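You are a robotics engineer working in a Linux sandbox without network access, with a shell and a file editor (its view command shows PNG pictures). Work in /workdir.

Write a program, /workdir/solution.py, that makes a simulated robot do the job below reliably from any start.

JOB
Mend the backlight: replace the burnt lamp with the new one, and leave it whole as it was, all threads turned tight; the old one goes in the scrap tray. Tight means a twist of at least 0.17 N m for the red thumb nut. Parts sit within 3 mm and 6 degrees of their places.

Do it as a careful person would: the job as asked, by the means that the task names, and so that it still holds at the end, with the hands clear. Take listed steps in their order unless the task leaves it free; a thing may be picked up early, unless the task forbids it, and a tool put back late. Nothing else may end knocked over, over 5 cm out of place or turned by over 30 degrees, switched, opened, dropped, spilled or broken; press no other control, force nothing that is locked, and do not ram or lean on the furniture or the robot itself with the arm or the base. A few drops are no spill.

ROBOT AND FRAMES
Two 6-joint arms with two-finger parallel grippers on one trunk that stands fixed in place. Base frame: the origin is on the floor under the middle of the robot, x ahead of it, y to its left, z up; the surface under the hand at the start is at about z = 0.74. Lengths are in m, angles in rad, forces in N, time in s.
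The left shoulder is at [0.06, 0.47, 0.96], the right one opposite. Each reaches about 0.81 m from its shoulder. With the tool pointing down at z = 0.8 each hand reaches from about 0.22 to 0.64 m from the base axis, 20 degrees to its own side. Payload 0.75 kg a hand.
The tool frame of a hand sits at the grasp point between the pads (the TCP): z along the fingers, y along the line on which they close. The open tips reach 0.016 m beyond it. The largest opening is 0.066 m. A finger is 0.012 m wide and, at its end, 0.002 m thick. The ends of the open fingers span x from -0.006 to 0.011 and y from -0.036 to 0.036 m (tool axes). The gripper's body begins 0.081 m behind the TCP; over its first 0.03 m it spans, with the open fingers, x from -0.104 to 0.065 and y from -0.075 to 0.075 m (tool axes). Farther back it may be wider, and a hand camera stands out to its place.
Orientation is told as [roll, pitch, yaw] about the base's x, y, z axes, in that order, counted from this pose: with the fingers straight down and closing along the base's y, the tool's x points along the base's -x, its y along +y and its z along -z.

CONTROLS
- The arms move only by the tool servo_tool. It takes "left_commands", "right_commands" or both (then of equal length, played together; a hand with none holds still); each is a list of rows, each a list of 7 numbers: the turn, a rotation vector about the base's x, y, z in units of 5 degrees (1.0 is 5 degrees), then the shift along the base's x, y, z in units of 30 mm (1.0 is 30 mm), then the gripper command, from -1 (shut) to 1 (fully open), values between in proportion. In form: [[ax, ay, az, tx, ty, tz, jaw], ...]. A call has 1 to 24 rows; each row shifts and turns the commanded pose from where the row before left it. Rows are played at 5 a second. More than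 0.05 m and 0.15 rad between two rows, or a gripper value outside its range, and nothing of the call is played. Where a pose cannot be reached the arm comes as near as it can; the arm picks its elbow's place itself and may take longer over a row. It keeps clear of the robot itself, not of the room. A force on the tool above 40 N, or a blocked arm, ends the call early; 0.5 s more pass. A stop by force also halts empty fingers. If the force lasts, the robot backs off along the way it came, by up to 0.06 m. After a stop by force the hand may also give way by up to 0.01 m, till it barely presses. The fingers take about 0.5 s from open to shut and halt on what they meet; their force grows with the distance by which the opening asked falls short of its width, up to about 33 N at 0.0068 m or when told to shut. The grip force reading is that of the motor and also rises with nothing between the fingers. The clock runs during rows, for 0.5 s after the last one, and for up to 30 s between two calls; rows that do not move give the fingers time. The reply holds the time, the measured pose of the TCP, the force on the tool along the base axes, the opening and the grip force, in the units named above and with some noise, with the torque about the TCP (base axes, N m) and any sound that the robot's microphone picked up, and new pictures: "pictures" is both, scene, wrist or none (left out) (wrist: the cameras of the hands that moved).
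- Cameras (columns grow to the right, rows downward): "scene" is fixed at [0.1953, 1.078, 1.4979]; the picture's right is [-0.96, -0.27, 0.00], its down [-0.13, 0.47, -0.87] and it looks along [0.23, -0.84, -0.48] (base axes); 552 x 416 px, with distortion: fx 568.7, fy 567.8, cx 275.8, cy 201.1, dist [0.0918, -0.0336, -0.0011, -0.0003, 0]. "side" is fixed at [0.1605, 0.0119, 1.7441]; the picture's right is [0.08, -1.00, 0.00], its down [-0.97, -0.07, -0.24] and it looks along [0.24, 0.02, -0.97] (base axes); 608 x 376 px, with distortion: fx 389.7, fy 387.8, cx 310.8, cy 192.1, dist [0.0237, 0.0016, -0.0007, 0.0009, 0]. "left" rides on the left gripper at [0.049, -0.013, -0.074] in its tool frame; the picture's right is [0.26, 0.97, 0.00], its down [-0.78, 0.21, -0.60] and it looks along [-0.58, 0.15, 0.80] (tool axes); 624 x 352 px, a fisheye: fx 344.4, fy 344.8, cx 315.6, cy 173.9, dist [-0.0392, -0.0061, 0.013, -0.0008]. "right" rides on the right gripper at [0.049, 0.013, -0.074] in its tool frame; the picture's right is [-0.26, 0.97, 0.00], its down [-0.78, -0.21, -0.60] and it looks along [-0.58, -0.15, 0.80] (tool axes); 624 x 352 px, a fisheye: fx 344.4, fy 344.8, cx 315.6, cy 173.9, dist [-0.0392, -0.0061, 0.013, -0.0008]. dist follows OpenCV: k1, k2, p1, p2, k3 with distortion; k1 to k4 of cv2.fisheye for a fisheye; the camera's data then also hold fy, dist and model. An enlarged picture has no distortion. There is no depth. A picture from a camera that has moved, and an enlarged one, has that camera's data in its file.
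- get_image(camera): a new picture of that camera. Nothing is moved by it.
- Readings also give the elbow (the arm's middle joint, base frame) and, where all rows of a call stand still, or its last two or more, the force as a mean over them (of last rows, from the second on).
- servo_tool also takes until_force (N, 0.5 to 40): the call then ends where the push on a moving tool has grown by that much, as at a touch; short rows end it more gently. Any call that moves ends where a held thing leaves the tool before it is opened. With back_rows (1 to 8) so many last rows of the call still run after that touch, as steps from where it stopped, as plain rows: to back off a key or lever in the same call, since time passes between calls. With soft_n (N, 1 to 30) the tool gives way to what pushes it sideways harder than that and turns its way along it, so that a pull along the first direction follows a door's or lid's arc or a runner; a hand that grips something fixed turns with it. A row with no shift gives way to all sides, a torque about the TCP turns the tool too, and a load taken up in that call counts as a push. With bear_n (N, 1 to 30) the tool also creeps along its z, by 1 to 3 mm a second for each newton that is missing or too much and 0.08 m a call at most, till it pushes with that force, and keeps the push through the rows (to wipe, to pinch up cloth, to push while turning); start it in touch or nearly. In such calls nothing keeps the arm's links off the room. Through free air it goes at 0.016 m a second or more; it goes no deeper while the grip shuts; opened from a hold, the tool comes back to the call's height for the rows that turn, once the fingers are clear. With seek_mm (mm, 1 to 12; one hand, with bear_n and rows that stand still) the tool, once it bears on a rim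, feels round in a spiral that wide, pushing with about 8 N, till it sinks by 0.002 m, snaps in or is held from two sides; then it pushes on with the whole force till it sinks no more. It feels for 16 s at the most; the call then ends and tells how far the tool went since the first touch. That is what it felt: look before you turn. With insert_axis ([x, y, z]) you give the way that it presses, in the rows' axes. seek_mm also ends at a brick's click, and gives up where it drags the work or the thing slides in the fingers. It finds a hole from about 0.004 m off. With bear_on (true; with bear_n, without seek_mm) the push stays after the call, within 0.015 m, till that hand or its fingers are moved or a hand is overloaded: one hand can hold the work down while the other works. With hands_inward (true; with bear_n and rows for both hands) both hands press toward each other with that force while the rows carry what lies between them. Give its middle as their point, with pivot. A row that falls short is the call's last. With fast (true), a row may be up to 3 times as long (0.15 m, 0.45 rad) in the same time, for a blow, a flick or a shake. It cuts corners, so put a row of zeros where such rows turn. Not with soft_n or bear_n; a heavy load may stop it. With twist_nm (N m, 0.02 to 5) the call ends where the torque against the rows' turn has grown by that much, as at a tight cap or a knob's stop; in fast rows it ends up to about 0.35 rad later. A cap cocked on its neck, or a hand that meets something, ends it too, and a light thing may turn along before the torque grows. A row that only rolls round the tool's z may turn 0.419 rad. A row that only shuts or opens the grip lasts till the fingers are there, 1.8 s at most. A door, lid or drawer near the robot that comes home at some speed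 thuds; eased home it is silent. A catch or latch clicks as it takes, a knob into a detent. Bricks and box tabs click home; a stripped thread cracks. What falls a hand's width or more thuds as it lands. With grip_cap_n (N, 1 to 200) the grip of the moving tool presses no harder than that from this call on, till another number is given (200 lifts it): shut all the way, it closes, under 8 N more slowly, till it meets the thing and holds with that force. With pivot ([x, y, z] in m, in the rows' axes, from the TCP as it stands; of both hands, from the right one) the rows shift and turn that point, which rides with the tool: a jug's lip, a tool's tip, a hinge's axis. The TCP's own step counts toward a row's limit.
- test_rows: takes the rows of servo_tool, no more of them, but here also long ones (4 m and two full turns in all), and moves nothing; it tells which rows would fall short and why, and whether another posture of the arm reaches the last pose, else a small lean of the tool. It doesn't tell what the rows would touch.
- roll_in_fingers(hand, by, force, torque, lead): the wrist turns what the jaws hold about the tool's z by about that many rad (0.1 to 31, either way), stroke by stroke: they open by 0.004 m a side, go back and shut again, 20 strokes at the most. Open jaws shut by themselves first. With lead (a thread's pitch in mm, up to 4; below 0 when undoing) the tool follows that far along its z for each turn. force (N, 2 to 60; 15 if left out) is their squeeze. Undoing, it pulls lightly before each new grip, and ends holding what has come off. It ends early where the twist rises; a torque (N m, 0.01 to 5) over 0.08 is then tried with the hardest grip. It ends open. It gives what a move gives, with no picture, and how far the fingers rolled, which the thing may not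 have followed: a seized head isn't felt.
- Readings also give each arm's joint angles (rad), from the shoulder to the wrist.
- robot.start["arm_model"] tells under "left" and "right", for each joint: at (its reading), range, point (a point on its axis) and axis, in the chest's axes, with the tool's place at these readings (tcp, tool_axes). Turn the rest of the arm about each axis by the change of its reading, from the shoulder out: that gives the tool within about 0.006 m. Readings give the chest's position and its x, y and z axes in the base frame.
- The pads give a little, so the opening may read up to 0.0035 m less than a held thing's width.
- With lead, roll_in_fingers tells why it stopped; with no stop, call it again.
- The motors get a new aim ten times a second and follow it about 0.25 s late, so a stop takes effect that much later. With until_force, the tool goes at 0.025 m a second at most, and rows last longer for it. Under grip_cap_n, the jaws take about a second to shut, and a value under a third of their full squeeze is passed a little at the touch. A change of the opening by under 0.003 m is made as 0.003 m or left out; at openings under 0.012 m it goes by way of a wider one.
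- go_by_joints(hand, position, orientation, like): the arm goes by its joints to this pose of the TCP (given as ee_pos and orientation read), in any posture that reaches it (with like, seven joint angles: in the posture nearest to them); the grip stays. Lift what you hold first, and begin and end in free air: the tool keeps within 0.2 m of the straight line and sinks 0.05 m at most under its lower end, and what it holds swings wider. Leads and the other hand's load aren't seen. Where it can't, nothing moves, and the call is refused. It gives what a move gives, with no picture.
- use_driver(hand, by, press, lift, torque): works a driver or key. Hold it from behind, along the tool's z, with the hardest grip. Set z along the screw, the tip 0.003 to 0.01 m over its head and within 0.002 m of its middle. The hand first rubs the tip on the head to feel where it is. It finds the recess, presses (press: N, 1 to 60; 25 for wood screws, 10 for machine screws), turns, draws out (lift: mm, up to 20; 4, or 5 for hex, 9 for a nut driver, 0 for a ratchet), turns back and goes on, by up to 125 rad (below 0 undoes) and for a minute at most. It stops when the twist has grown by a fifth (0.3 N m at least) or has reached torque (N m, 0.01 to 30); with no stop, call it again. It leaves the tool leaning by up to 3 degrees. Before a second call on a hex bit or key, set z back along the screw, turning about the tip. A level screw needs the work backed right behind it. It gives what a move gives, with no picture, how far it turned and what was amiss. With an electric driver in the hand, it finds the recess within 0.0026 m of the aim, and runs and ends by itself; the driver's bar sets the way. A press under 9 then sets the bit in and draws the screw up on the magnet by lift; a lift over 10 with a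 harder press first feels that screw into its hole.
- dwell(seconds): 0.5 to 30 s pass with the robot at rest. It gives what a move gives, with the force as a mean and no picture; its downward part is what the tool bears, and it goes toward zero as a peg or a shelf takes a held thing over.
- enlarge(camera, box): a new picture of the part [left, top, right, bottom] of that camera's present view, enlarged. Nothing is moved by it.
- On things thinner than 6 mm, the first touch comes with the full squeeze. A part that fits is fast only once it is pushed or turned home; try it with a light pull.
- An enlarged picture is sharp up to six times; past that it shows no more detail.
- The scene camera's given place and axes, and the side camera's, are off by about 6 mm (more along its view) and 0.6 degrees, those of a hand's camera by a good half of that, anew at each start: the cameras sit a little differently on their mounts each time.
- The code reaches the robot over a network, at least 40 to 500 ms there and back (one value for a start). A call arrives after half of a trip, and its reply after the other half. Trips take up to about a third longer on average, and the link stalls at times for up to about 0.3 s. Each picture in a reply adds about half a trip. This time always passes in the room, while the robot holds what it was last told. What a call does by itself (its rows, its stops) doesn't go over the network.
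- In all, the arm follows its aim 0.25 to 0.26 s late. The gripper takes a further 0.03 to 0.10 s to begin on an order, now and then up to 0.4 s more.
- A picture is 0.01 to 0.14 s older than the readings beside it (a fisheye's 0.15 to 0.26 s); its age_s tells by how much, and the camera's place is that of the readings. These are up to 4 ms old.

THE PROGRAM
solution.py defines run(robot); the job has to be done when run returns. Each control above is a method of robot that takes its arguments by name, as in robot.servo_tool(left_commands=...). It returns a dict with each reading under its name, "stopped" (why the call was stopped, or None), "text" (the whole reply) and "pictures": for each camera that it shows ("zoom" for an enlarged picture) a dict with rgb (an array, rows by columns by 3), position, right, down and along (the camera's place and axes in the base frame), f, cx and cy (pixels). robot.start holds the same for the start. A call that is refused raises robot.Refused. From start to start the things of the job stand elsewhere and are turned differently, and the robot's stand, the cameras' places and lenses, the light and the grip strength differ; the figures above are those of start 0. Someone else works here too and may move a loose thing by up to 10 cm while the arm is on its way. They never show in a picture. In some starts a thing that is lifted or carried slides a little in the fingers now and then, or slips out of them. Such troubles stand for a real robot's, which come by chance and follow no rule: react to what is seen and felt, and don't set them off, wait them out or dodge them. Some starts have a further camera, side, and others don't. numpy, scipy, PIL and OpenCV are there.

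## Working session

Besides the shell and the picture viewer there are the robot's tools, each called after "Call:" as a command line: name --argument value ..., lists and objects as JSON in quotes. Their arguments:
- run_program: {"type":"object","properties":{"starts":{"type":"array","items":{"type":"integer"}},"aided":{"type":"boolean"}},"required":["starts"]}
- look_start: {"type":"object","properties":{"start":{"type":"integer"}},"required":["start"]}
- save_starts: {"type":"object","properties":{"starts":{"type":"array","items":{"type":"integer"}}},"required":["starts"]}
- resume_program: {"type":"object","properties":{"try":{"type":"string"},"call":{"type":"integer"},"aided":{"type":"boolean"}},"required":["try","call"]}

Start 0 reads:
t: 0.0
left_ee_pos: [0.3426, 0.2395, 1.0938]
left_orientation: [0.009, 0.011, -0.002]
left_ft_force: [0.1, -0.1, -1.3]
left_ft_torque: [0.01, 0.01, 0.03]
left_gripper_width: 0.066
left_gripper_force: 0.1
left_joint angles: [0.684, 0.033, 0.0, 1.419, 0.0, 1.703, 0.681]
left_elbow: [0.114, 0.4262, 1.258]
right_ee_pos: [0.3481, -0.0527, 0.9719]
right_orientation: [-0.014, 0.01, 0.005]
right_ft_force: [-0.5, 0.7, -0.9]
right_ft_torque: [0.05, 0.0, -0.01]
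right_gripper_width: 0.066
right_gripper_force: 0.0
right_joint angles: [0.967, 0.564, 0.0, 1.04, 0.002, 1.555, 0.962]
right_elbow: [0.1801, -0.2969, 1.182]
chest position: [0.0001, 0.0002, 0.9601]
chest axes: [[1.0, 0.0, 0.0], [0.0, 1.0, 0.0], [0.0, 0.0, 1.0]]
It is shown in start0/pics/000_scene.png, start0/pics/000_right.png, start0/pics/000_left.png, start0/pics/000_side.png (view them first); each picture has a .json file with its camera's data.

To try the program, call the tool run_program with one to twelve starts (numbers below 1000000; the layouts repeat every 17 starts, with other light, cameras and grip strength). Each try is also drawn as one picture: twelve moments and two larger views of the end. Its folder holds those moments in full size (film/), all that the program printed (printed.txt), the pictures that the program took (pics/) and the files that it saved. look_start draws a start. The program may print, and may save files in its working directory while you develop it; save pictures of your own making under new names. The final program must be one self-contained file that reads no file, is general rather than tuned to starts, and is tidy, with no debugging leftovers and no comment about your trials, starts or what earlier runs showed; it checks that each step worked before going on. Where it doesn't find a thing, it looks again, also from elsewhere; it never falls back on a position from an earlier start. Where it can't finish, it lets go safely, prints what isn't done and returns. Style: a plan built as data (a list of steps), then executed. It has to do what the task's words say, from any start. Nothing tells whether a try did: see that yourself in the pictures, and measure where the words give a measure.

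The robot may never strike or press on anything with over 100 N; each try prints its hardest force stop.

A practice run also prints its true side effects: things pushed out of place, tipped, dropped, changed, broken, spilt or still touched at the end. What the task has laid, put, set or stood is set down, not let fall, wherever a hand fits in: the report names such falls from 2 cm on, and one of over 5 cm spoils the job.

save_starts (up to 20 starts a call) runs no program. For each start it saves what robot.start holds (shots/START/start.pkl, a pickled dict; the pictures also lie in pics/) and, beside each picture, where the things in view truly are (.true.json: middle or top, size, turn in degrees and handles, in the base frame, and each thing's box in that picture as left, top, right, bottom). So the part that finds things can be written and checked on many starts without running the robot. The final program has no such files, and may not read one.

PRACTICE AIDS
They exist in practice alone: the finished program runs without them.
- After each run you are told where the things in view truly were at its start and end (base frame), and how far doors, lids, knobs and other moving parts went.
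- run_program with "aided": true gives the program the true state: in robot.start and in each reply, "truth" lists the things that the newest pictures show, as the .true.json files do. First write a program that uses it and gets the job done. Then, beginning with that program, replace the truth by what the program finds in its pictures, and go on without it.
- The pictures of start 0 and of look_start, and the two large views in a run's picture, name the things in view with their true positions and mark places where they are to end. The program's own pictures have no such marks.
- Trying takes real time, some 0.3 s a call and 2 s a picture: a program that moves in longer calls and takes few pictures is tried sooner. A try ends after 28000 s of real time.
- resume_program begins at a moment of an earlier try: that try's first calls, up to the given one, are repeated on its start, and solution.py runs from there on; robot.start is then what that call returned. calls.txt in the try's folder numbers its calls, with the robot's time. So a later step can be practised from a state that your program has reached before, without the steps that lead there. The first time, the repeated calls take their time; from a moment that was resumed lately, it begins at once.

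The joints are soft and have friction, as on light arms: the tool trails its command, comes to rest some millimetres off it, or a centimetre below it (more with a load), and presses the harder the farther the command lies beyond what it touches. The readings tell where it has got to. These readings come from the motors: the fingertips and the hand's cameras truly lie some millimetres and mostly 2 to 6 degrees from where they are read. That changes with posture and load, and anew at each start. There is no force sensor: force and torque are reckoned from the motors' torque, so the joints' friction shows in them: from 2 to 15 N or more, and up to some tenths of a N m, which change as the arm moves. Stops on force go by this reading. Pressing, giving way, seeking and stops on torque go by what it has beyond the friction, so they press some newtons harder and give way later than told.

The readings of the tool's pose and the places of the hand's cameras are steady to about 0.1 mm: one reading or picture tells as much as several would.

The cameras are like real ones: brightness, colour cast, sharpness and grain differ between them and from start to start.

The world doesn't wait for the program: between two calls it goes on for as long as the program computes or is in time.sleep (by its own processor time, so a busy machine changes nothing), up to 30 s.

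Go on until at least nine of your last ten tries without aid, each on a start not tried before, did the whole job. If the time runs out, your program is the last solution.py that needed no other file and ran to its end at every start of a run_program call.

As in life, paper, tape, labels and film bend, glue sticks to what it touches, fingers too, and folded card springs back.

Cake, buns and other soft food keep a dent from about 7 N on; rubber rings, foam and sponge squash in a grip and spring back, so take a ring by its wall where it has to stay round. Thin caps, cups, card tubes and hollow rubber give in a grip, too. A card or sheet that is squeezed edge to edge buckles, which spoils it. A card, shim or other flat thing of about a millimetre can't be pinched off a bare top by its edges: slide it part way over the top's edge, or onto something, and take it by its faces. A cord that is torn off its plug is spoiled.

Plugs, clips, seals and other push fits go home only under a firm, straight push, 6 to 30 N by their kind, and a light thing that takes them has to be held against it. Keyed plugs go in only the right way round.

```bash
cd /workdir && ls -laR . | head -50 && cat start0/pics/*.json && nproc && free -g && python3 -c "import cv2, scipy, numpy; print(cv2.__version__, scipy.__version__, numpy.__version__)"
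```

```text
.:
total 16
drwxr-xr-x  4 agent agent 4096 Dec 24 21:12 .
drwxr-xr-x 22 root  root  4096 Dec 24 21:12 ..
drwxr-xr-x  2 agent agent 4096 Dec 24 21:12 pics
drwxr-xr-x  3 agent agent 4096 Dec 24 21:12 start0

./pics:
total 8
drwxr-xr-x 2 agent agent 4096 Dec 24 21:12 .
drwxr-xr-x 4 agent agent 4096 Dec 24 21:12 ..

./start0:
total 12
drwxr-xr-x 3 agent agent 4096 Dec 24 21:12 .
drwxr-xr-x 4 agent agent 4096 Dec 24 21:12 ..
drwxr-xr-x 2 agent agent 4096 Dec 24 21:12 pics

./start0/pics:
total 1332
drwxr-xr-x 2 agent agent   4096 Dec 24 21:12 .
drwxr-xr-x 3 agent agent   4096 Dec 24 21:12 ..
-rw-r--r-- 1 agent agent    274 Jan  1  1970 000_left.json
-rw-r--r-- 1 agent agent 344137 Jan  1  1970 000_left.png
-rw-r--r-- 1 agent agent    277 Jan  1  1970 000_right.json
-rw-r--r-- 1 agent agent 353144 Jan  1  1970 000_right.png
-rw-r--r-- 1 agent agent    277 Jan  1  1970 000_scene.json
-rw-r--r-- 1 agent agent 331319 Jan  1  1970 000_scene.png
-rw-r--r-- 1 agent agent    275 Jan  1  1970 000_side.json
-rw-r--r-- 1 agent agent 302340 Jan  1  1970 000_side.png
{"position": [0.2951, 0.2259, 1.1685], "right": [-0.2533, 0.9673, 0.0108], "down": [0.7827, 0.1984, 0.5899], "along": [0.5685, 0.1578, -0.8074], "f": 344.4, "cx": 315.6, "cy": 173.9, "fy": 344.8, "dist": [-0.0392, -0.0061, 0.013, -0.0008], "model": "fisheye", "age_s": 0.21}{"position": [0.3005, -0.0395, 1.0462], "right": [0.2526, 0.9674, -0.0166], "down": [0.7833, -0.1943, 0.5905], "along": [0.568, -0.1622, -0.8069], "f": 344.4, "cx": 315.6, "cy": 173.9, "fy": 344.8, "dist": [-0.0392, -0.0061, 0.013, -0.0008], "model": "fisheye", "age_s": 0.193}{"position": [0.1953, 1.078, 1.4979], "right": [-0.9635, -0.2676, 0.0], "down": [-0.1298, 0.4673, -0.8745], "along": [0.234, -0.8427, -0.4849], "f": 568.7, "cx": 275.8, "cy":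 201.1, "fy": 567.8, "dist": [0.0918, -0.0336, -0.0011, -0.0003, 0], "model": "radial", "age_s": 0.049}{"position": [0.1605, 0.0119, 1.7441], "right": [0.0768, -0.997, 0.0], "down": [-0.9679, -0.0745, -0.2401], "along": [0.2394, 0.0184, -0.9707], "f": 389.7, "cx": 310.8, "cy": 192.1, "fy": 387.8, "dist": [0.0237, 0.0016, -0.0007, 0.0009, 0], "model": "radial", "age_s": 0.035}2
               total        used        free      shared  buff/cache   available
Mem:               3           0           3           0           0           3
Swap:              0           0           0
4.12.0 1.16.1 2.3.5
```

View /workdir/start0/pics/000_scene.png

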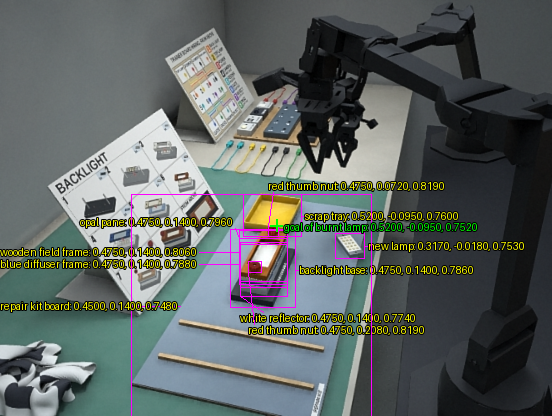

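View /workdir/start0/pics/000_right.png

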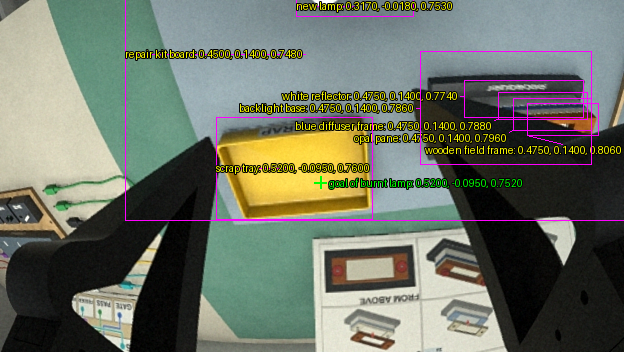

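View /workdir/start0/pics/000_left.png

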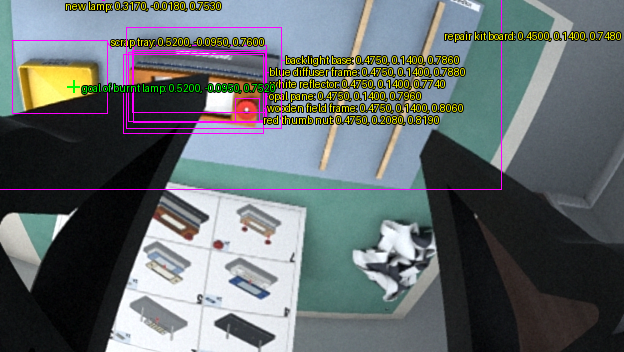

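View /workdir/start0/pics/000_side.png

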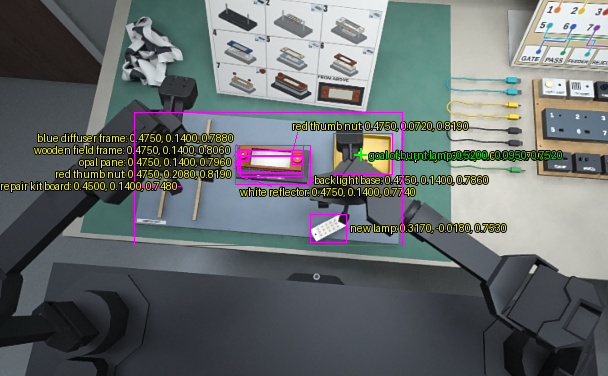

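Call:
save_starts --starts '[0,1,2,3,4,5,6,7,8,9,10,11,12,13,14,15,16]'

```text
shots/0: start.pkl, pics/000_scene.true.json, pics/000_right.true.json, pics/000_left.true.json, pics/000_side.true.json
shots/1: start.pkl, pics/000_scene.true.json, pics/000_right.true.json, pics/000_left.true.json, pics/000_side.true.json
shots/2: start.pkl, pics/000_scene.true.json, pics/000_right.true.json, pics/000_left.true.json, pics/000_side.true.json
shots/3: start.pkl, pics/000_scene.true.json, pics/000_right.true.json, pics/000_left.true.json, pics/000_side.true.json
shots/4: start.pkl, pics/000_scene.true.json, pics/000_right.true.json, pics/000_left.true.json, pics/000_side.true.json
shots/5: start.pkl, pics/000_scene.true.json, pics/000_right.true.json, pics/000_left.true.json, pics/000_side.true.json
shots/6: start.pkl, pics/000_scene.true.json, pics/000_right.true.json, pics/000_left.true.json, pics/000_side.true.json
shots/7: start.pkl, pics/000_scene.true.json, pics/000_right.true.json, pics/000_left.true.json, pics/000_side.true.json
shots/8: start.pkl, pics/000_scene.true.json, pics/000_right.true.json, pics/000_left.true.json, pics/000_side.true.json
shots/9: start.pkl, pics/000_scene.true.json, pics/000_right.true.json, pics/000_left.true.json, pics/000_side.true.json
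shots/10: start.pkl, pics/000_scene.true.json, pics/000_right.true.json, pics/000_left.true.json, pics/000_side.true.json
shots/11: start.pkl, pics/000_scene.true.json, pics/000_right.true.json, pics/000_left.true.json, pics/000_side.true.json
shots/12: start.pkl, pics/000_scene.true.json, pics/000_right.true.json, pics/000_left.true.json, pics/000_side.true.json
shots/13: start.pkl, pics/000_scene.true.json, pics/000_right.true.json, pics/000_left.true.json, pics/000_side.true.json
shots/14: start.pkl, pics/000_scene.true.json, pics/000_right.true.json, pics/000_left.true.json, pics/000_side.true.json
shots/15: start.pkl, pics/000_scene.true.json, pics/000_right.true.json, pics/000_left.true.json, pics/000_side.true.json
shots/16: start.pkl, pics/000_scene.true.json, pics/000_right.true.json, pics/000_left.true.json, pics/000_side.true.json
```

```bash
cd /workdir && ls shots/0 shots/0/pics && cat shots/0/pics/000_side.true.json && python3 -c "
import pickle
d=pickle.load(open('shots/0/start.pkl','rb'))
for k,v in d.items():
    if k=='pictures':
        for c,p in v.items(): print(c,{a:(b if a!='rgb' else b.shape) for a,b in p.items()})
    else: print(k,':',v)
"
```

```text
shots/0:
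pics
start.pkl

shots/0/pics:
000_left.json
000_left.png
000_left.true.json
000_right.json
000_right.png
000_right.true.json
000_scene.json
000_scene.png
000_scene.true.json
000_side.json
000_side.png
000_side.true.json
{"time_s": 0.0, "things": [{"name": "new lamp", "centre": [0.317, -0.018, 0.753], "size": [0.086, 0.034, 0.01], "yaw": 122.0, "tilt": 0, "foot_top_z": [0.748, 0.758], "box": [310, 214, 346, 242]}, {"name": "white reflector", "centre": [0.475, 0.14, 0.774], "size": [0.16, 0.056, 0.02], "yaw": -90.0, "tilt": 0, "foot_top_z": [0.764, 0.784], "box": [240, 156, 303, 176]}, {"name": "blue diffuser frame", "centre": [0.475, 0.14, 0.788], "size": [0.16, 0.056, 0.008], "yaw": -90.0, "tilt": 0, "foot_top_z": [0.784, 0.792], "box": [240, 155, 303, 173]}, {"name": "opal pane", "centre": [0.475, 0.14, 0.796], "size": [0.16, 0.056, 0.008], "yaw": -90.0, "tilt": 0, "foot_top_z": [0.792, 0.8], "box": [238, 150, 303, 173]}, {"name": "wooden field frame", "centre": [0.475, 0.14, 0.806], "size": [0.16, 0.056, 0.012], "yaw": -90.0, "tilt": 0, "foot_top_z": [0.8, 0.812], "box": [237, 145, 303, 172]}, {"name": "red thumb nut", "centre": [0.475, 0.208, 0.819], "size": [0.024, 0.024, 0.014], "yaw": -90.0, "tilt": 0, "foot_top_z": [0.812, 0.826], "box": [238, 149, 248, 160]}, {"name": "red thumb nut", "centre": [0.475, 0.072, 0.819], "size": [0.024, 0.024, 0.014], "yaw": -90.0, "tilt": 0, "foot_top_z": [0.812, 0.826], "box": [292, 153, 302, 164]}, {"name": "scrap tray", "top": [0.52, -0.095, 0.752], "size": [0.142, 0.102], "yaw": 90.0}, {"name": "scrap tray", "centre": [0.52, -0.095, 0.76], "size": [0.15, 0.11, 0.025], "yaw": -90.0, "tilt": 0, "foot_top_z": [0.748, 0.773], "box": [333, 133, 392, 174]}, {"name": "backlight base", "centre": [0.475, 0.14, 0.786], "size": [0.19, 0.09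, 0.075], "yaw": -90.0, "tilt": 0, "foot_top_z": [0.748, 0.823], "box": [235, 145, 310, 184]}, {"name": "repair kit board", "centre": [0.45, 0.14, 0.748], "size": [0.68, 0.32, 0.016], "yaw": -90.0, "tilt": 0, "foot_top_z": [0.74, 0.756], "box": [134, 112, 402, 245]}]}stopped : None
text : t: 0.0
left_ee_pos: [0.3426, 0.2395, 1.0938]
left_orientation: [0.009, 0.011, -0.002]
left_ft_force: [0.1, -0.1, -1.3]
left_ft_torque: [0.01, 0.01, 0.03]
left_gripper_width: 0.066
left_gripper_force: 0.1
left_joint angles: [0.684, 0.033, 0.0, 1.419, 0.0, 1.703, 0.681]
left_elbow: [0.114, 0.4262, 1.258]
right_ee_pos: [0.3481, -0.0527, 0.9719]
right_orientation: [-0.014, 0.01, 0.005]
right_ft_force: [-0.5, 0.7, -0.9]
right_ft_torque: [0.05, 0.0, -0.01]
right_gripper_width: 0.066
right_gripper_force: 0.0
right_joint angles: [0.967, 0.564, 0.0, 1.04, 0.002, 1.555, 0.962]
right_elbow: [0.1801, -0.2969, 1.182]
chest position: [0.0001, 0.0002, 0.9601]
chest axes: [[1.0, 0.0, 0.0], [0.0, 1.0, 0.0], [0.0, 0.0, 1.0]]
t : 0.0
left_ee_pos : [0.3426, 0.2395, 1.0938]
left_orientation : [0.009, 0.011, -0.002]
left_ft_force : [0.1, -0.1, -1.3]
left_ft_torque : [0.01, 0.01, 0.03]
left_gripper_width : 0.066
left_gripper_force : 0.1
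left_joint angles : [0.684, 0.033, 0.0, 1.419, 0.0, 1.703, 0.681]
left_elbow : [0.114, 0.4262, 1.258]
right_ee_pos : [0.3481, -0.0527, 0.9719]
right_orientation : [-0.014, 0.01, 0.005]
right_ft_force : [-0.5, 0.7, -0.9]
right_ft_torque : [0.05, 0.0, -0.01]
right_gripper_width : 0.066
right_gripper_force : 0.0
right_joint angles : [0.967, 0.564, 0.0, 1.04, 0.002, 1.555, 0.962]
right_elbow : [0.1801, -0.2969, 1.182]
chest position : [0.0001, 0.0002, 0.9601]
chest axes : [[1.0, 0.0, 0.0], [0.0, 1.0, 0.0], [0.0, 0.0, 1.0]]
scene {'position': array([0.1953, 1.078 , 1.4979]), 'right': array([-0.9635, -0.2676,  0.    ]), 'down': array([-0.1298,  0.4673, -0.8745]), 'along': array([ 0.234 , -0.8427, -0.4849]), 'f': 568.7, 'cx': 275.8, 'cy': 201.1, 'fy': 567.8, 'dist': array([ 0.0918, -0.0336, -0.0011, -0.0003,  0.    ]), 'model': 'radial', 'age_s': 0.049, 'rgb': (416, 552, 3)}
right {'position': array([ 0.3005, -0.0395,  1.0462]), 'right': array([ 0.2526,  0.9674, -0.0166]), 'down': array([ 0.7833, -0.1943,  0.5905]), 'along': array([ 0.568 , -0.1622, -0.8069]), 'f': 344.4, 'cx': 315.6, 'cy': 173.9, 'fy': 344.8, 'dist': array([-0.0392, -0.0061,  0.013 , -0.0008]), 'model': 'fisheye', 'age_s': 0.193, 'rgb': (352, 624, 3)}
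left {'position': array([0.2951, 0.2259, 1.1685]), 'right': array([-0.2533,  0.9673,  0.0108]), 'down': array([0.7827, 0.1984, 0.5899]), 'along': array([ 0.5685,  0.1578, -0.8074]), 'f': 344.4, 'cx': 315.6, 'cy': 173.9, 'fy': 344.8, 'dist': array([-0.0392, -0.0061,  0.013 , -0.0008]), 'model': 'fisheye', 'age_s': 0.21, 'rgb': (352, 624, 3)}
side {'position': array([0.1605, 0.0119, 1.7441]), 'right': array([ 0.0768, -0.997 ,  0.    ]), 'down': array([-0.9679, -0.0745, -0.2401]), 'along': array([ 0.2394,  0.0184, -0.9707]), 'f': 389.7, 'cx': 310.8, 'cy': 192.1, 'fy': 387.8, 'dist': array([ 0.0237,  0.0016, -0.0007,  0.0009,  0.    ]), 'model': 'radial', 'age_s': 0.035, 'rgb': (376, 608, 3)}
arm_model : {'left': {'at': [0.68382, 0.03299, 0.0, 1.4186, 0.00017, 1.70362, 0.6812], 'range': [[-3.05433, 3.05433], [-1.81514, 1.22173], [0.0, 0.0], [0.03491, 3.10669], [-3.05433, 3.05433], [-1.8326, 2.19911], [-3.05433, 3.05433]], 'point': [[0.06, 0.47, -0.048], [0.06, 0.47, 0.0], [0.06, 0.47, 0.0], [0.1138, 0.4261, 0.2979], [0.2677, 0.3007, 0.3217], [0.3447, 0.2379, 0.3336], [0.3436, 0.2388, 0.2288]], 'axis': [[0.0, 0.0, -1.0], [0.6318, 0.7751, 0.0], [0.0, 0.0, 0.0], [0.6318, 0.7751, 0.0], [-0.7696, 0.6273, -0.119], [0.6318, 0.7751, -0.0002], [0.0107, -0.0085, 0.9999]], 'slides': [False, False, False, False, False, False, False], 'tcp': [0.3426, 0.2396, 0.1338], 'tool_axes': [[-0.9999, 0.0019, 0.0099], [0.002, 1.0, 0.0084], [-0.0099, 0.0084, -0.9999]]}, 'right': {'at': [0.96621, 0.56461, 0.0, 1.03969, 0.00175, 1.55509, 0.9608], 'range': [[-3.05433, 3.05433], [-1.81514, 1.22173], [0.0, 0.0], [0.03491, 3.10669], [-3.05433, 3.05433], [-1.8326, 2.19911], [-3.05433, 3.05433]], 'point': [[0.06, -0.47, -0.0481], [0.06, -0.47, 0.0], [0.06, -0.47, 0.0], [0.1799, -0.2966, 0.2216], [0.2935, -0.1321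, 0.2149], [0.3503, -0.0499, 0.2115], [0.3491, -0.0513, 0.1068]], 'axis': [[0.0, 0.0, 1.0], [-0.8227, 0.5685, 0.0], [0.0, 0.0, 0.0], [-0.8227, 0.5685, 0.0], [0.5682, 0.8222, -0.0336], [-0.8227, 0.5685, 0.0017], [-0.0115, -0.0137, -0.9998]], 'slides': [False, False, False, False, False, False, False], 'tcp': [0.3481, -0.0526, 0.0118], 'tool_axes': [[-0.9999, -0.0044, 0.0108], [-0.0046, 0.9999, -0.0136], [-0.0107, -0.0137, -0.9998]]}}
```

```bash
cd /workdir && cat > summ.py <<'E'
import pickle, json, glob
for s in range(17):
    d=pickle.load(open(f'shots/{s}/start.pkl','rb'))
    th={}
    for f in glob.glob(f'shots/{s}/pics/*.true.json'):
        for t in json.load(open(f))['things']:
            if 'centre' in t: th[(t['name'],tuple(t['centre']))]=t
    print('==',s,list(d['pictures']),d['left_ee_pos'],d['right_ee_pos'],d['chest position'], 'scene',d['pictures']['scene']['position'], 'side', d['pictures'].get('side',{}).get('position'))
    for k,t in sorted(th.items()): print('   ',t['name'],t['centre'],t['size'],t['yaw'],t['foot_top_z'])
E
python3 summ.py
```

```text
== 0 ['scene', 'right', 'left', 'side'] [0.3426, 0.2395, 1.0938] [0.3481, -0.0527, 0.9719] [0.0001, 0.0002, 0.9601] scene [0.1953 1.078  1.4979] side [0.1605 0.0119 1.7441]
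    backlight base [0.475, 0.14, 0.786] [0.19, 0.09, 0.075] -90.0 [0.748, 0.823]
    blue diffuser frame [0.475, 0.14, 0.788] [0.16, 0.056, 0.008] -90.0 [0.784, 0.792]
    new lamp [0.317, -0.018, 0.753] [0.086, 0.034, 0.01] 122.0 [0.748, 0.758]
    opal pane [0.475, 0.14, 0.796] [0.16, 0.056, 0.008] -90.0 [0.792, 0.8]
    red thumb nut [0.475, 0.072, 0.819] [0.024, 0.024, 0.014] -90.0 [0.812, 0.826]
    red thumb nut [0.475, 0.208, 0.819] [0.024, 0.024, 0.014] -90.0 [0.812, 0.826]
    repair kit board [0.45, 0.14, 0.748] [0.68, 0.32, 0.016] -90.0 [0.74, 0.756]
    scrap tray [0.52, -0.095, 0.76] [0.15, 0.11, 0.025] -90.0 [0.748, 0.773]
    white reflector [0.475, 0.14, 0.774] [0.16, 0.056, 0.02] -90.0 [0.764, 0.784]
    wooden field frame [0.475, 0.14, 0.806] [0.16, 0.056, 0.012] -90.0 [0.8, 0.812]
== 1 ['scene', 'right', 'left', 'side'] [0.3895, 0.148, 0.9724] [0.3269, -0.1329, 1.0139] [0.0002, 0.0, 0.9602] scene [0.0288 0.4048 1.5839] side [-0.0251 -0.0476  2.066 ]
    backlight base [0.425, 0.04, 0.786] [0.19, 0.09, 0.075] -90.0 [0.748, 0.823]
    backlight leaflet [0.695, 0.087, 0.873] [0.42, 0.193, 0.265] -88.0 [0.74, 1.005]
    blue diffuser frame [0.425, 0.04, 0.788] [0.16, 0.056, 0.008] -90.0 [0.784, 0.792]
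    new lamp [0.31, -0.036, 0.753] [0.086, 0.034, 0.01] -1.0 [0.748, 0.758]
    opal pane [0.425, 0.04, 0.796] [0.16, 0.056, 0.008] -90.0 [0.792, 0.8]
    red thumb nut [0.425, -0.028, 0.819] [0.024, 0.024, 0.014] -90.0 [0.812, 0.826]
    red thumb nut [0.425, 0.108, 0.819] [0.024, 0.024, 0.014] -90.0 [0.812, 0.826]
    repair kit board [0.4, 0.04, 0.748] [0.68, 0.32, 0.016] -90.0 [0.74, 0.756]
    scrap tray [0.415, -0.209, 0.76] [0.15, 0.11, 0.025] 151.0 [0.748, 0.773]
    white reflector [0.425, 0.04, 0.774] [0.16, 0.056, 0.02] -90.0 [0.764, 0.784]
    wooden field frame [0.425, 0.04, 0.806] [0.16, 0.056, 0.012] -90.0 [0.8, 0.812]
== 2 ['scene', 'right', 'left', 'side'] [0.3619, 0.2072, 0.9941] [0.3398, -0.0927, 1.039] [0.0002, -0.0001, 0.9599] scene [ 0.3256 -0.5461  1.4819] side [0.2165 0.0748 1.7084]
    backlight base [0.475, 0.14, 0.786] [0.19, 0.09, 0.075] -90.0 [0.748, 0.823]
    backlight leaflet [0.748, 0.089, 0.873] [0.42, 0.193, 0.265] -81.0 [0.74, 1.005]
    blue diffuser frame [0.475, 0.14, 0.788] [0.16, 0.056, 0.008] -90.0 [0.784, 0.792]
    new lamp [0.342, -0.13, 0.753] [0.086, 0.034, 0.01] -7.0 [0.748, 0.758]
    opal pane [0.475, 0.14, 0.796] [0.16, 0.056, 0.008] -90.0 [0.792, 0.8]
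    red thumb nut [0.475, 0.072, 0.819] [0.024, 0.024, 0.014] -90.0 [0.812, 0.826]
    red thumb nut [0.475, 0.208, 0.819] [0.024, 0.024, 0.014] -90.0 [0.812, 0.826]
    repair kit board [0.45, 0.14, 0.748] [0.68, 0.32, 0.016] -90.0 [0.74, 0.756]
    scrap tray [0.52, -0.095, 0.76] [0.15, 0.11, 0.025] -90.0 [0.748, 0.773]
    white reflector [0.475, 0.14, 0.774] [0.16, 0.056, 0.02] -90.0 [0.764, 0.784]
    wooden field frame [0.475, 0.14, 0.806] [0.16, 0.056, 0.012] -90.0 [0.8, 0.812]
== 3 ['scene', 'right', 'left', 'side'] [0.4501, 0.3662, 1.0247] [0.3455, -0.0691, 1.0362] [0.0001, 0.0001, 0.9601] scene [-0.098  -0.3375  1.4889] side [0.166  0.1951 1.7323]
    backlight base [0.425, 0.14, 0.786] [0.19, 0.09, 0.075] -90.0 [0.748, 0.823]
    backlight leaflet [0.686, 0.075, 0.873] [0.42, 0.193, 0.265] -91.0 [0.74, 1.005]
    blue diffuser frame [0.425, 0.14, 0.788] [0.16, 0.056, 0.008] -90.0 [0.784, 0.792]Traceback (most recent call last):
  File "/workdir/summ.py", line 9, in <module>
    for k,t in sorted(th.items()): print('   ',t['name'],t['centre'],t['size'],t['yaw'],t['foot_top_z'])
                                                                     ~^^^^^^^^
KeyError: 'size'
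```

```bash
cd /workdir && cat > summ.py <<'E'
import pickle, json, glob
for s in range(17):
    d=pickle.load(open(f'shots/{s}/start.pkl','rb'))
    th={}
    for f in glob.glob(f'shots/{s}/pics/*.true.json'):
        for t in json.load(open(f))['things']:
            if 'centre' in t: th[(t['name'],tuple(t['centre']))]=t
    print('==',s,list(d['pictures']),d['left_ee_pos'],d['right_ee_pos'], 'scene',d['pictures']['scene']['position'], 'side', d['pictures'].get('side',{}).get('position'))
    for k,t in sorted(th.items()):
        if t['name'] in ('opal pane','blue diffuser frame','white reflector','wooden field frame','red thumb nut') and t.get('size') in ([0.16, 0.056, 0.008],[0.16, 0.056, 0.02],[0.16, 0.056, 0.012],[0.024, 0.024, 0.014]): continue
        print('   ',t['name'],t['centre'],t.get('size'),t.get('yaw'),t.get('foot_top_z'), {k:v for k,v in t.items() if k not in ('name','centre','size','yaw','foot_top_z','box','tilt')})
E
python3 summ.py
```

```text
== 0 ['scene', 'right', 'left', 'side'] [0.3426, 0.2395, 1.0938] [0.3481, -0.0527, 0.9719] scene [0.1953 1.078  1.4979] side [0.1605 0.0119 1.7441]
    backlight base [0.475, 0.14, 0.786] [0.19, 0.09, 0.075] -90.0 [0.748, 0.823] {}
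    new lamp [0.317, -0.018, 0.753] [0.086, 0.034, 0.01] 122.0 [0.748, 0.758] {}
    repair kit board [0.45, 0.14, 0.748] [0.68, 0.32, 0.016] -90.0 [0.74, 0.756] {}
    scrap tray [0.52, -0.095, 0.76] [0.15, 0.11, 0.025] -90.0 [0.748, 0.773] {}
== 1 ['scene', 'right', 'left', 'side'] [0.3895, 0.148, 0.9724] [0.3269, -0.1329, 1.0139] scene [0.0288 0.4048 1.5839] side [-0.0251 -0.0476  2.066 ]
    backlight base [0.425, 0.04, 0.786] [0.19, 0.09, 0.075] -90.0 [0.748, 0.823] {}
    backlight leaflet [0.695, 0.087, 0.873] [0.42, 0.193, 0.265] -88.0 [0.74, 1.005] {}
    new lamp [0.31, -0.036, 0.753] [0.086, 0.034, 0.01] -1.0 [0.748, 0.758] {}
    repair kit board [0.4, 0.04, 0.748] [0.68, 0.32, 0.016] -90.0 [0.74, 0.756] {}
    scrap tray [0.415, -0.209, 0.76] [0.15, 0.11, 0.025] 151.0 [0.748, 0.773] {}
== 2 ['scene', 'right', 'left', 'side'] [0.3619, 0.2072, 0.9941] [0.3398, -0.0927, 1.039] scene [ 0.3256 -0.5461  1.4819] side [0.2165 0.0748 1.7084]
    backlight base [0.475, 0.14, 0.786] [0.19, 0.09, 0.075] -90.0 [0.748, 0.823] {}
    backlight leaflet [0.748, 0.089, 0.873] [0.42, 0.193, 0.265] -81.0 [0.74, 1.005] {}
    new lamp [0.342, -0.13, 0.753] [0.086, 0.034, 0.01] -7.0 [0.748, 0.758] {}
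    repair kit board [0.45, 0.14, 0.748] [0.68, 0.32, 0.016] -90.0 [0.74, 0.756] {}
    scrap tray [0.52, -0.095, 0.76] [0.15, 0.11, 0.025] -90.0 [0.748, 0.773] {}
== 3 ['scene', 'right', 'left', 'side'] [0.4501, 0.3662, 1.0247] [0.3455, -0.0691, 1.0362] scene [-0.098  -0.3375  1.4889] side [0.166  0.1951 1.7323]
    backlight base [0.425, 0.14, 0.786] [0.19, 0.09, 0.075] -90.0 [0.748, 0.823] {}
    backlight leaflet [0.686, 0.075, 0.873] [0.42, 0.193, 0.265] -91.0 [0.74, 1.005] {}
    checkered cloth [0.729, 0.526, 0.762] None None None {'corners': [[0.647, 0.589, 0.748], [0.636, 0.46, 0.742], [0.781, 0.478, 0.758], [0.821, 0.614, 0.742]], 'top_z': 0.808, 'own_corners': [[0.69, 0.54, 0.741], [0.637, 0.487, 0.772], [0.724, 0.431, 0.741], [0.778, 0.593, 0.746]], 'lies_open': 0.22}
    new lamp [0.298, 0.023, 0.753] [0.086, 0.034, 0.01] -99.0 [0.748, 0.758] {}
    repair kit board [0.4, 0.14, 0.748] [0.68, 0.32, 0.016] -90.0 [0.74, 0.756] {}
    scrap tray [0.47, -0.095, 0.76] [0.15, 0.11, 0.025] -90.0 [0.748, 0.773] {}
== 4 ['scene', 'right', 'left', 'side'] [0.3962, 0.3136, 1.0273] [0.3395, -0.0944, 0.9726] scene [-0.0469  0.5876  1.8646] side [0.1952 0.0512 1.7028]
    backlight base [0.425, 0.14, 0.786] [0.19, 0.09, 0.075] -90.0 [0.748, 0.823] {}
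    backlight leaflet [0.675, 0.18, 0.873] [0.42, 0.193, 0.265] -90.0 [0.74, 1.005] {}
    new lamp [0.524, 0.116, 0.753] [0.086, 0.034, 0.01] 85.0 [0.748, 0.758] {}
    repair kit board [0.4, 0.14, 0.748] [0.68, 0.32, 0.016] -90.0 [0.74, 0.756] {}
    scrap tray [0.47, -0.095, 0.76] [0.15, 0.11, 0.025] -90.0 [0.748, 0.773] {}
== 5 ['scene', 'right', 'left', 'side'] [0.3391, 0.0954, 0.9724] [0.3586, -0.2129, 1.0596] scene [0.5814 0.6018 1.4285] side [ 0.2419 -0.0507  1.7459]
    backlight base [0.475, 0.04, 0.786] [0.19, 0.09, 0.075] -90.0 [0.748, 0.823] {}
    backlight leaflet [0.747, 0.069, 0.873] [0.42, 0.193, 0.265] -86.0 [0.74, 1.005] {}
    new lamp [0.332, -0.128, 0.753] [0.086, 0.034, 0.01] -9.0 [0.748, 0.758] {}
    repair kit board [0.45, 0.04, 0.748] [0.68, 0.32, 0.016] -90.0 [0.74, 0.756] {}
    scrap tray [0.491, -0.179, 0.76] [0.15, 0.11, 0.025] 95.0 [0.748, 0.773] {}
== 6 ['scene', 'right', 'left', 'side'] [0.3405, 0.0908, 1.026] [0.4315, -0.2408, 0.9986] scene [0.2206 0.5678 1.4223] side [ 0.2262 -0.2841  1.6931]
    backlight base [0.475, 0.04, 0.786] [0.19, 0.09, 0.075] -90.0 [0.748, 0.823] {}
    backlight leaflet [0.742, 0.014, 0.873] [0.42, 0.193, 0.265] -85.0 [0.74, 1.005] {}
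    new lamp [0.336, -0.08, 0.753] [0.086, 0.034, 0.01] 138.0 [0.748, 0.758] {}
    repair kit board [0.45, 0.04, 0.748] [0.68, 0.32, 0.016] -90.0 [0.74, 0.756] {}
    scrap tray [0.52, -0.195, 0.76] [0.15, 0.11, 0.025] -90.0 [0.748, 0.773] {}
== 7 ['scene', 'right', 'left', 'side'] [0.3364, 0.1051, 1.0011] [0.2625, -0.1209, 1.0759] scene [ 0.1976 -0.6555  1.495 ] side [ 0.2437 -0.0258  1.7513]
    backlight base [0.475, 0.04, 0.786] [0.19, 0.09, 0.075] -90.0 [0.748, 0.823] {}
    backlight leaflet [0.743, 0.041, 0.873] [0.42, 0.193, 0.265] -83.0 [0.74, 1.005] {}
    new lamp [0.32, -0.27, 0.753] [0.086, 0.034, 0.01] -130.0 [0.748, 0.758] {}
    repair kit board [0.45, 0.04, 0.748] [0.68, 0.32, 0.016] -90.0 [0.74, 0.756] {}
    scrap tray [0.52, -0.195, 0.76] [0.15, 0.11, 0.025] -90.0 [0.748, 0.773] {}
== 8 ['scene', 'right', 'left', 'side'] [0.3385, 0.0992, 0.9722] [0.3845, -0.16, 0.9736] scene [ 0.3327 -0.7008  1.443 ] side [ 0.0562 -0.2421  2.0367]
    backlight base [0.475, 0.04, 0.786] [0.19, 0.09, 0.075] -90.0 [0.748, 0.823] {}
    backlight leaflet [0.755, 0.021, 0.873] [0.42, 0.193, 0.265] -78.0 [0.74, 1.005] {}
    new lamp [0.326, -0.227, 0.753] [0.086, 0.034, 0.01] 42.0 [0.748, 0.758] {}
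    repair kit board [0.45, 0.04, 0.748] [0.68, 0.32, 0.016] -90.0 [0.74, 0.756] {}
    scrap tray [0.52, -0.195, 0.76] [0.15, 0.11, 0.025] -90.0 [0.748, 0.773] {}
== 9 ['scene', 'right', 'left', 'side'] [0.3916, 0.2364, 1.0448] [0.2673, -0.1088, 1.0676] scene [ 0.2066 -0.5921  1.473 ] side [0.1898 0.1888 1.7058]
    backlight base [0.475, 0.09, 0.786] [0.19, 0.09, 0.075] -90.0 [0.748, 0.823] {}
    backlight leaflet [0.739, 0.056, 0.873] [0.42, 0.193, 0.265] -92.0 [0.74, 1.005] {}
    new lamp [0.346, 0.06, 0.753] [0.086, 0.034, 0.01] -17.0 [0.748, 0.758] {}
    repair kit board [0.45, 0.09, 0.748] [0.68, 0.32, 0.016] -90.0 [0.74, 0.756] {}
    scrap tray [0.377, -0.158, 0.76] [0.15, 0.11, 0.025] 110.0 [0.748, 0.773] {}
== 10 ['scene', 'right', 'left', 'side'] [0.3437, 0.0761, 1.0327] [0.3151, -0.1598, 1.053] scene [0.2799 0.6715 1.4161] side [ 0.4881 -0.1669  1.7538]
    backlight base [0.425, 0.04, 0.786] [0.19, 0.09, 0.075] -90.0 [0.748, 0.823] {}
    backlight leaflet [0.701, 0.056, 0.873] [0.42, 0.193, 0.265] -97.0 [0.74, 1.005] {}
    new lamp [0.283, -0.192, 0.753] [0.086, 0.034, 0.01] -66.0 [0.748, 0.758] {}
    repair kit board [0.4, 0.04, 0.748] [0.68, 0.32, 0.016] -90.0 [0.74, 0.756] {}
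    scrap tray [0.47, -0.195, 0.76] [0.15, 0.11, 0.025] -90.0 [0.748, 0.773] {}
== 11 ['scene', 'right', 'left', 'side'] [0.3225, 0.1438, 1.0161] [0.3354, -0.1069, 0.9728] scene [0.2178 0.6098 1.478 ] side [ 0.1508 -0.0368  1.7365]
    backlight base [0.475, 0.14, 0.786] [0.19, 0.09, 0.075] -90.0 [0.748, 0.823] {}
    new lamp [0.337, -0.189, 0.753] [0.086, 0.034, 0.01] 40.0 [0.748, 0.758] {}
    repair kit board [0.45, 0.14, 0.748] [0.68, 0.32, 0.016] -90.0 [0.74, 0.756] {}
    scrap tray [0.52, -0.095, 0.76] [0.15, 0.11, 0.025] -90.0 [0.748, 0.773] {}
== 12 ['scene', 'right', 'left', 'side'] [0.3396, 0.0956, 1.0111] [0.3238, -0.1397, 1.0612] scene [-0.3617 -0.6657  1.6351] side [0.0892 0.1489 2.0811]
    backlight base [0.475, 0.04, 0.786] [0.19, 0.09, 0.075] -90.0 [0.748, 0.823] {}
    backlight leaflet [0.736, 0.066, 0.873] [0.42, 0.193, 0.265] -91.0 [0.74, 1.005] {}
    new lamp [0.32, -0.151, 0.753] [0.086, 0.034, 0.01] 142.0 [0.748, 0.758] {}
    repair kit board [0.45, 0.04, 0.748] [0.68, 0.32, 0.016] -90.0 [0.74, 0.756] {}
    scrap tray [0.496, -0.172, 0.76] [0.15, 0.11, 0.025] 50.0 [0.748, 0.773] {}
== 13 ['scene', 'right', 'left', 'side'] [0.316, 0.1591, 1.0908] [0.2748, -0.0875, 1.0838] scene [0.2852 0.7841 1.3747] side [0.2341 0.3067 1.7388]
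    backlight base [0.475, 0.14, 0.786] [0.19, 0.09, 0.075] -90.0 [0.748, 0.823] {}
    new lamp [0.31, -0.119, 0.753] [0.086, 0.034, 0.01] 99.0 [0.748, 0.758] {}
    repair kit board [0.45, 0.14, 0.748] [0.68, 0.32, 0.016] -90.0 [0.74, 0.756] {}
    scrap tray [0.457, -0.109, 0.76] [0.15, 0.11, 0.025] 84.0 [0.748, 0.773] {}
== 14 ['scene', 'right', 'left', 'side'] [0.3445, 0.0741, 0.9976] [0.4101, -0.2769, 1.0467] scene [ 0.7413 -0.4069  1.5818] side [ 0.2112 -0.1289  1.7452]
    backlight base [0.475, 0.04, 0.786] [0.19, 0.09, 0.075] -90.0 [0.748, 0.823] {}
    backlight leaflet [0.725, 0.013, 0.873] [0.42, 0.193, 0.265] -89.0 [0.74, 1.005] {}
    new lamp [0.327, -0.275, 0.753] [0.086, 0.034, 0.01] -17.0 [0.748, 0.758] {}
    repair kit board [0.45, 0.04, 0.748] [0.68, 0.32, 0.016] -90.0 [0.74, 0.756] {}
    scrap tray [0.495, -0.178, 0.76] [0.15, 0.11, 0.025] -30.0 [0.748, 0.773] {}
== 15 ['scene', 'right', 'left', 'side'] [0.3391, 0.0952, 0.9727] [0.315, -0.1595, 1.0446] scene [-0.2173  0.4746  1.8321] side [ 0.5197 -0.1148  1.7355]
    backlight base [0.425, 0.04, 0.786] [0.19, 0.09, 0.075] -90.0 [0.748, 0.823] {}
    backlight leaflet [0.691, 0.036, 0.873] [0.42, 0.193, 0.265] -87.0 [0.74, 1.005] {}
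    new lamp [0.295, -0.266, 0.753] [0.086, 0.034, 0.01] -40.0 [0.748, 0.758] {}
    repair kit board [0.4, 0.04, 0.748] [0.68, 0.32, 0.016] -90.0 [0.74, 0.756] {}
    scrap tray [0.47, -0.195, 0.76] [0.15, 0.11, 0.025] -90.0 [0.748, 0.773] {}
== 16 ['scene', 'right', 'left', 'side'] [0.3378, 0.1024, 1.0358] [0.3188, -0.1517, 1.0299] scene [ 0.3788 -0.7317  1.3685] side [0.2332 0.0261 1.7245]
    backlight base [0.475, 0.04, 0.786] [0.19, 0.09, 0.075] -90.0 [0.748, 0.823] {}
    new lamp [0.318, -0.047, 0.753] [0.086, 0.034, 0.01] 64.0 [0.748, 0.758] {}
    repair kit board [0.45, 0.04, 0.748] [0.68, 0.32, 0.016] -90.0 [0.74, 0.756] {}
    scrap tray [0.454, -0.184, 0.76] [0.15, 0.11, 0.025] 52.0 [0.748, 0.773] {}
```

```bash
cd /workdir && mkdir -p view && cat > mont.py <<'E'
import cv2, numpy as np, sys
def mont(files, out, cols=3, w=624):
    ims=[]
    for f in files:
        im=cv2.imread(f)
        if im is None: im=np.zeros((352,624,3),np.uint8)
        s=w/im.shape[1]
        im=cv2.resize(im,None,fx=s,fy=s,interpolation=cv2.INTER_AREA if s<1 else cv2.INTER_CUBIC)
        cv2.putText(im,'/'.join(f.split('/')[-3:]),(4,14),0,0.45,(0,255,255),1)
        ims.append(im)
    h=max(i.shape[0] for i in ims)
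    ims=[np.pad(i,((0,h-i.shape[0]),(0,w-i.shape[1]),(0,0))) for i in ims]
    while len(ims)%cols: ims.append(np.zeros_like(ims[0]))
    cv2.imwrite(out,np.vstack([np.hstack(ims[i:i+cols]) for i in range(0,len(ims),cols)]))
if __name__=='__main__':
    mont(sys.argv[4:],sys.argv[1],int(sys.argv[2]),int(sys.argv[3]))
E
python3 mont.py view/side.png 3 608 $(for i in 0 1 2 3 4 5 6 7 8; do echo shots/$i/pics/000_side.png; done)
python3 mont.py view/scene.png 3 552 $(for i in 0 1 2 3 4 5 6 7 8; do echo shots/$i/pics/000_scene.png; done)
```

```text
(no output)
```

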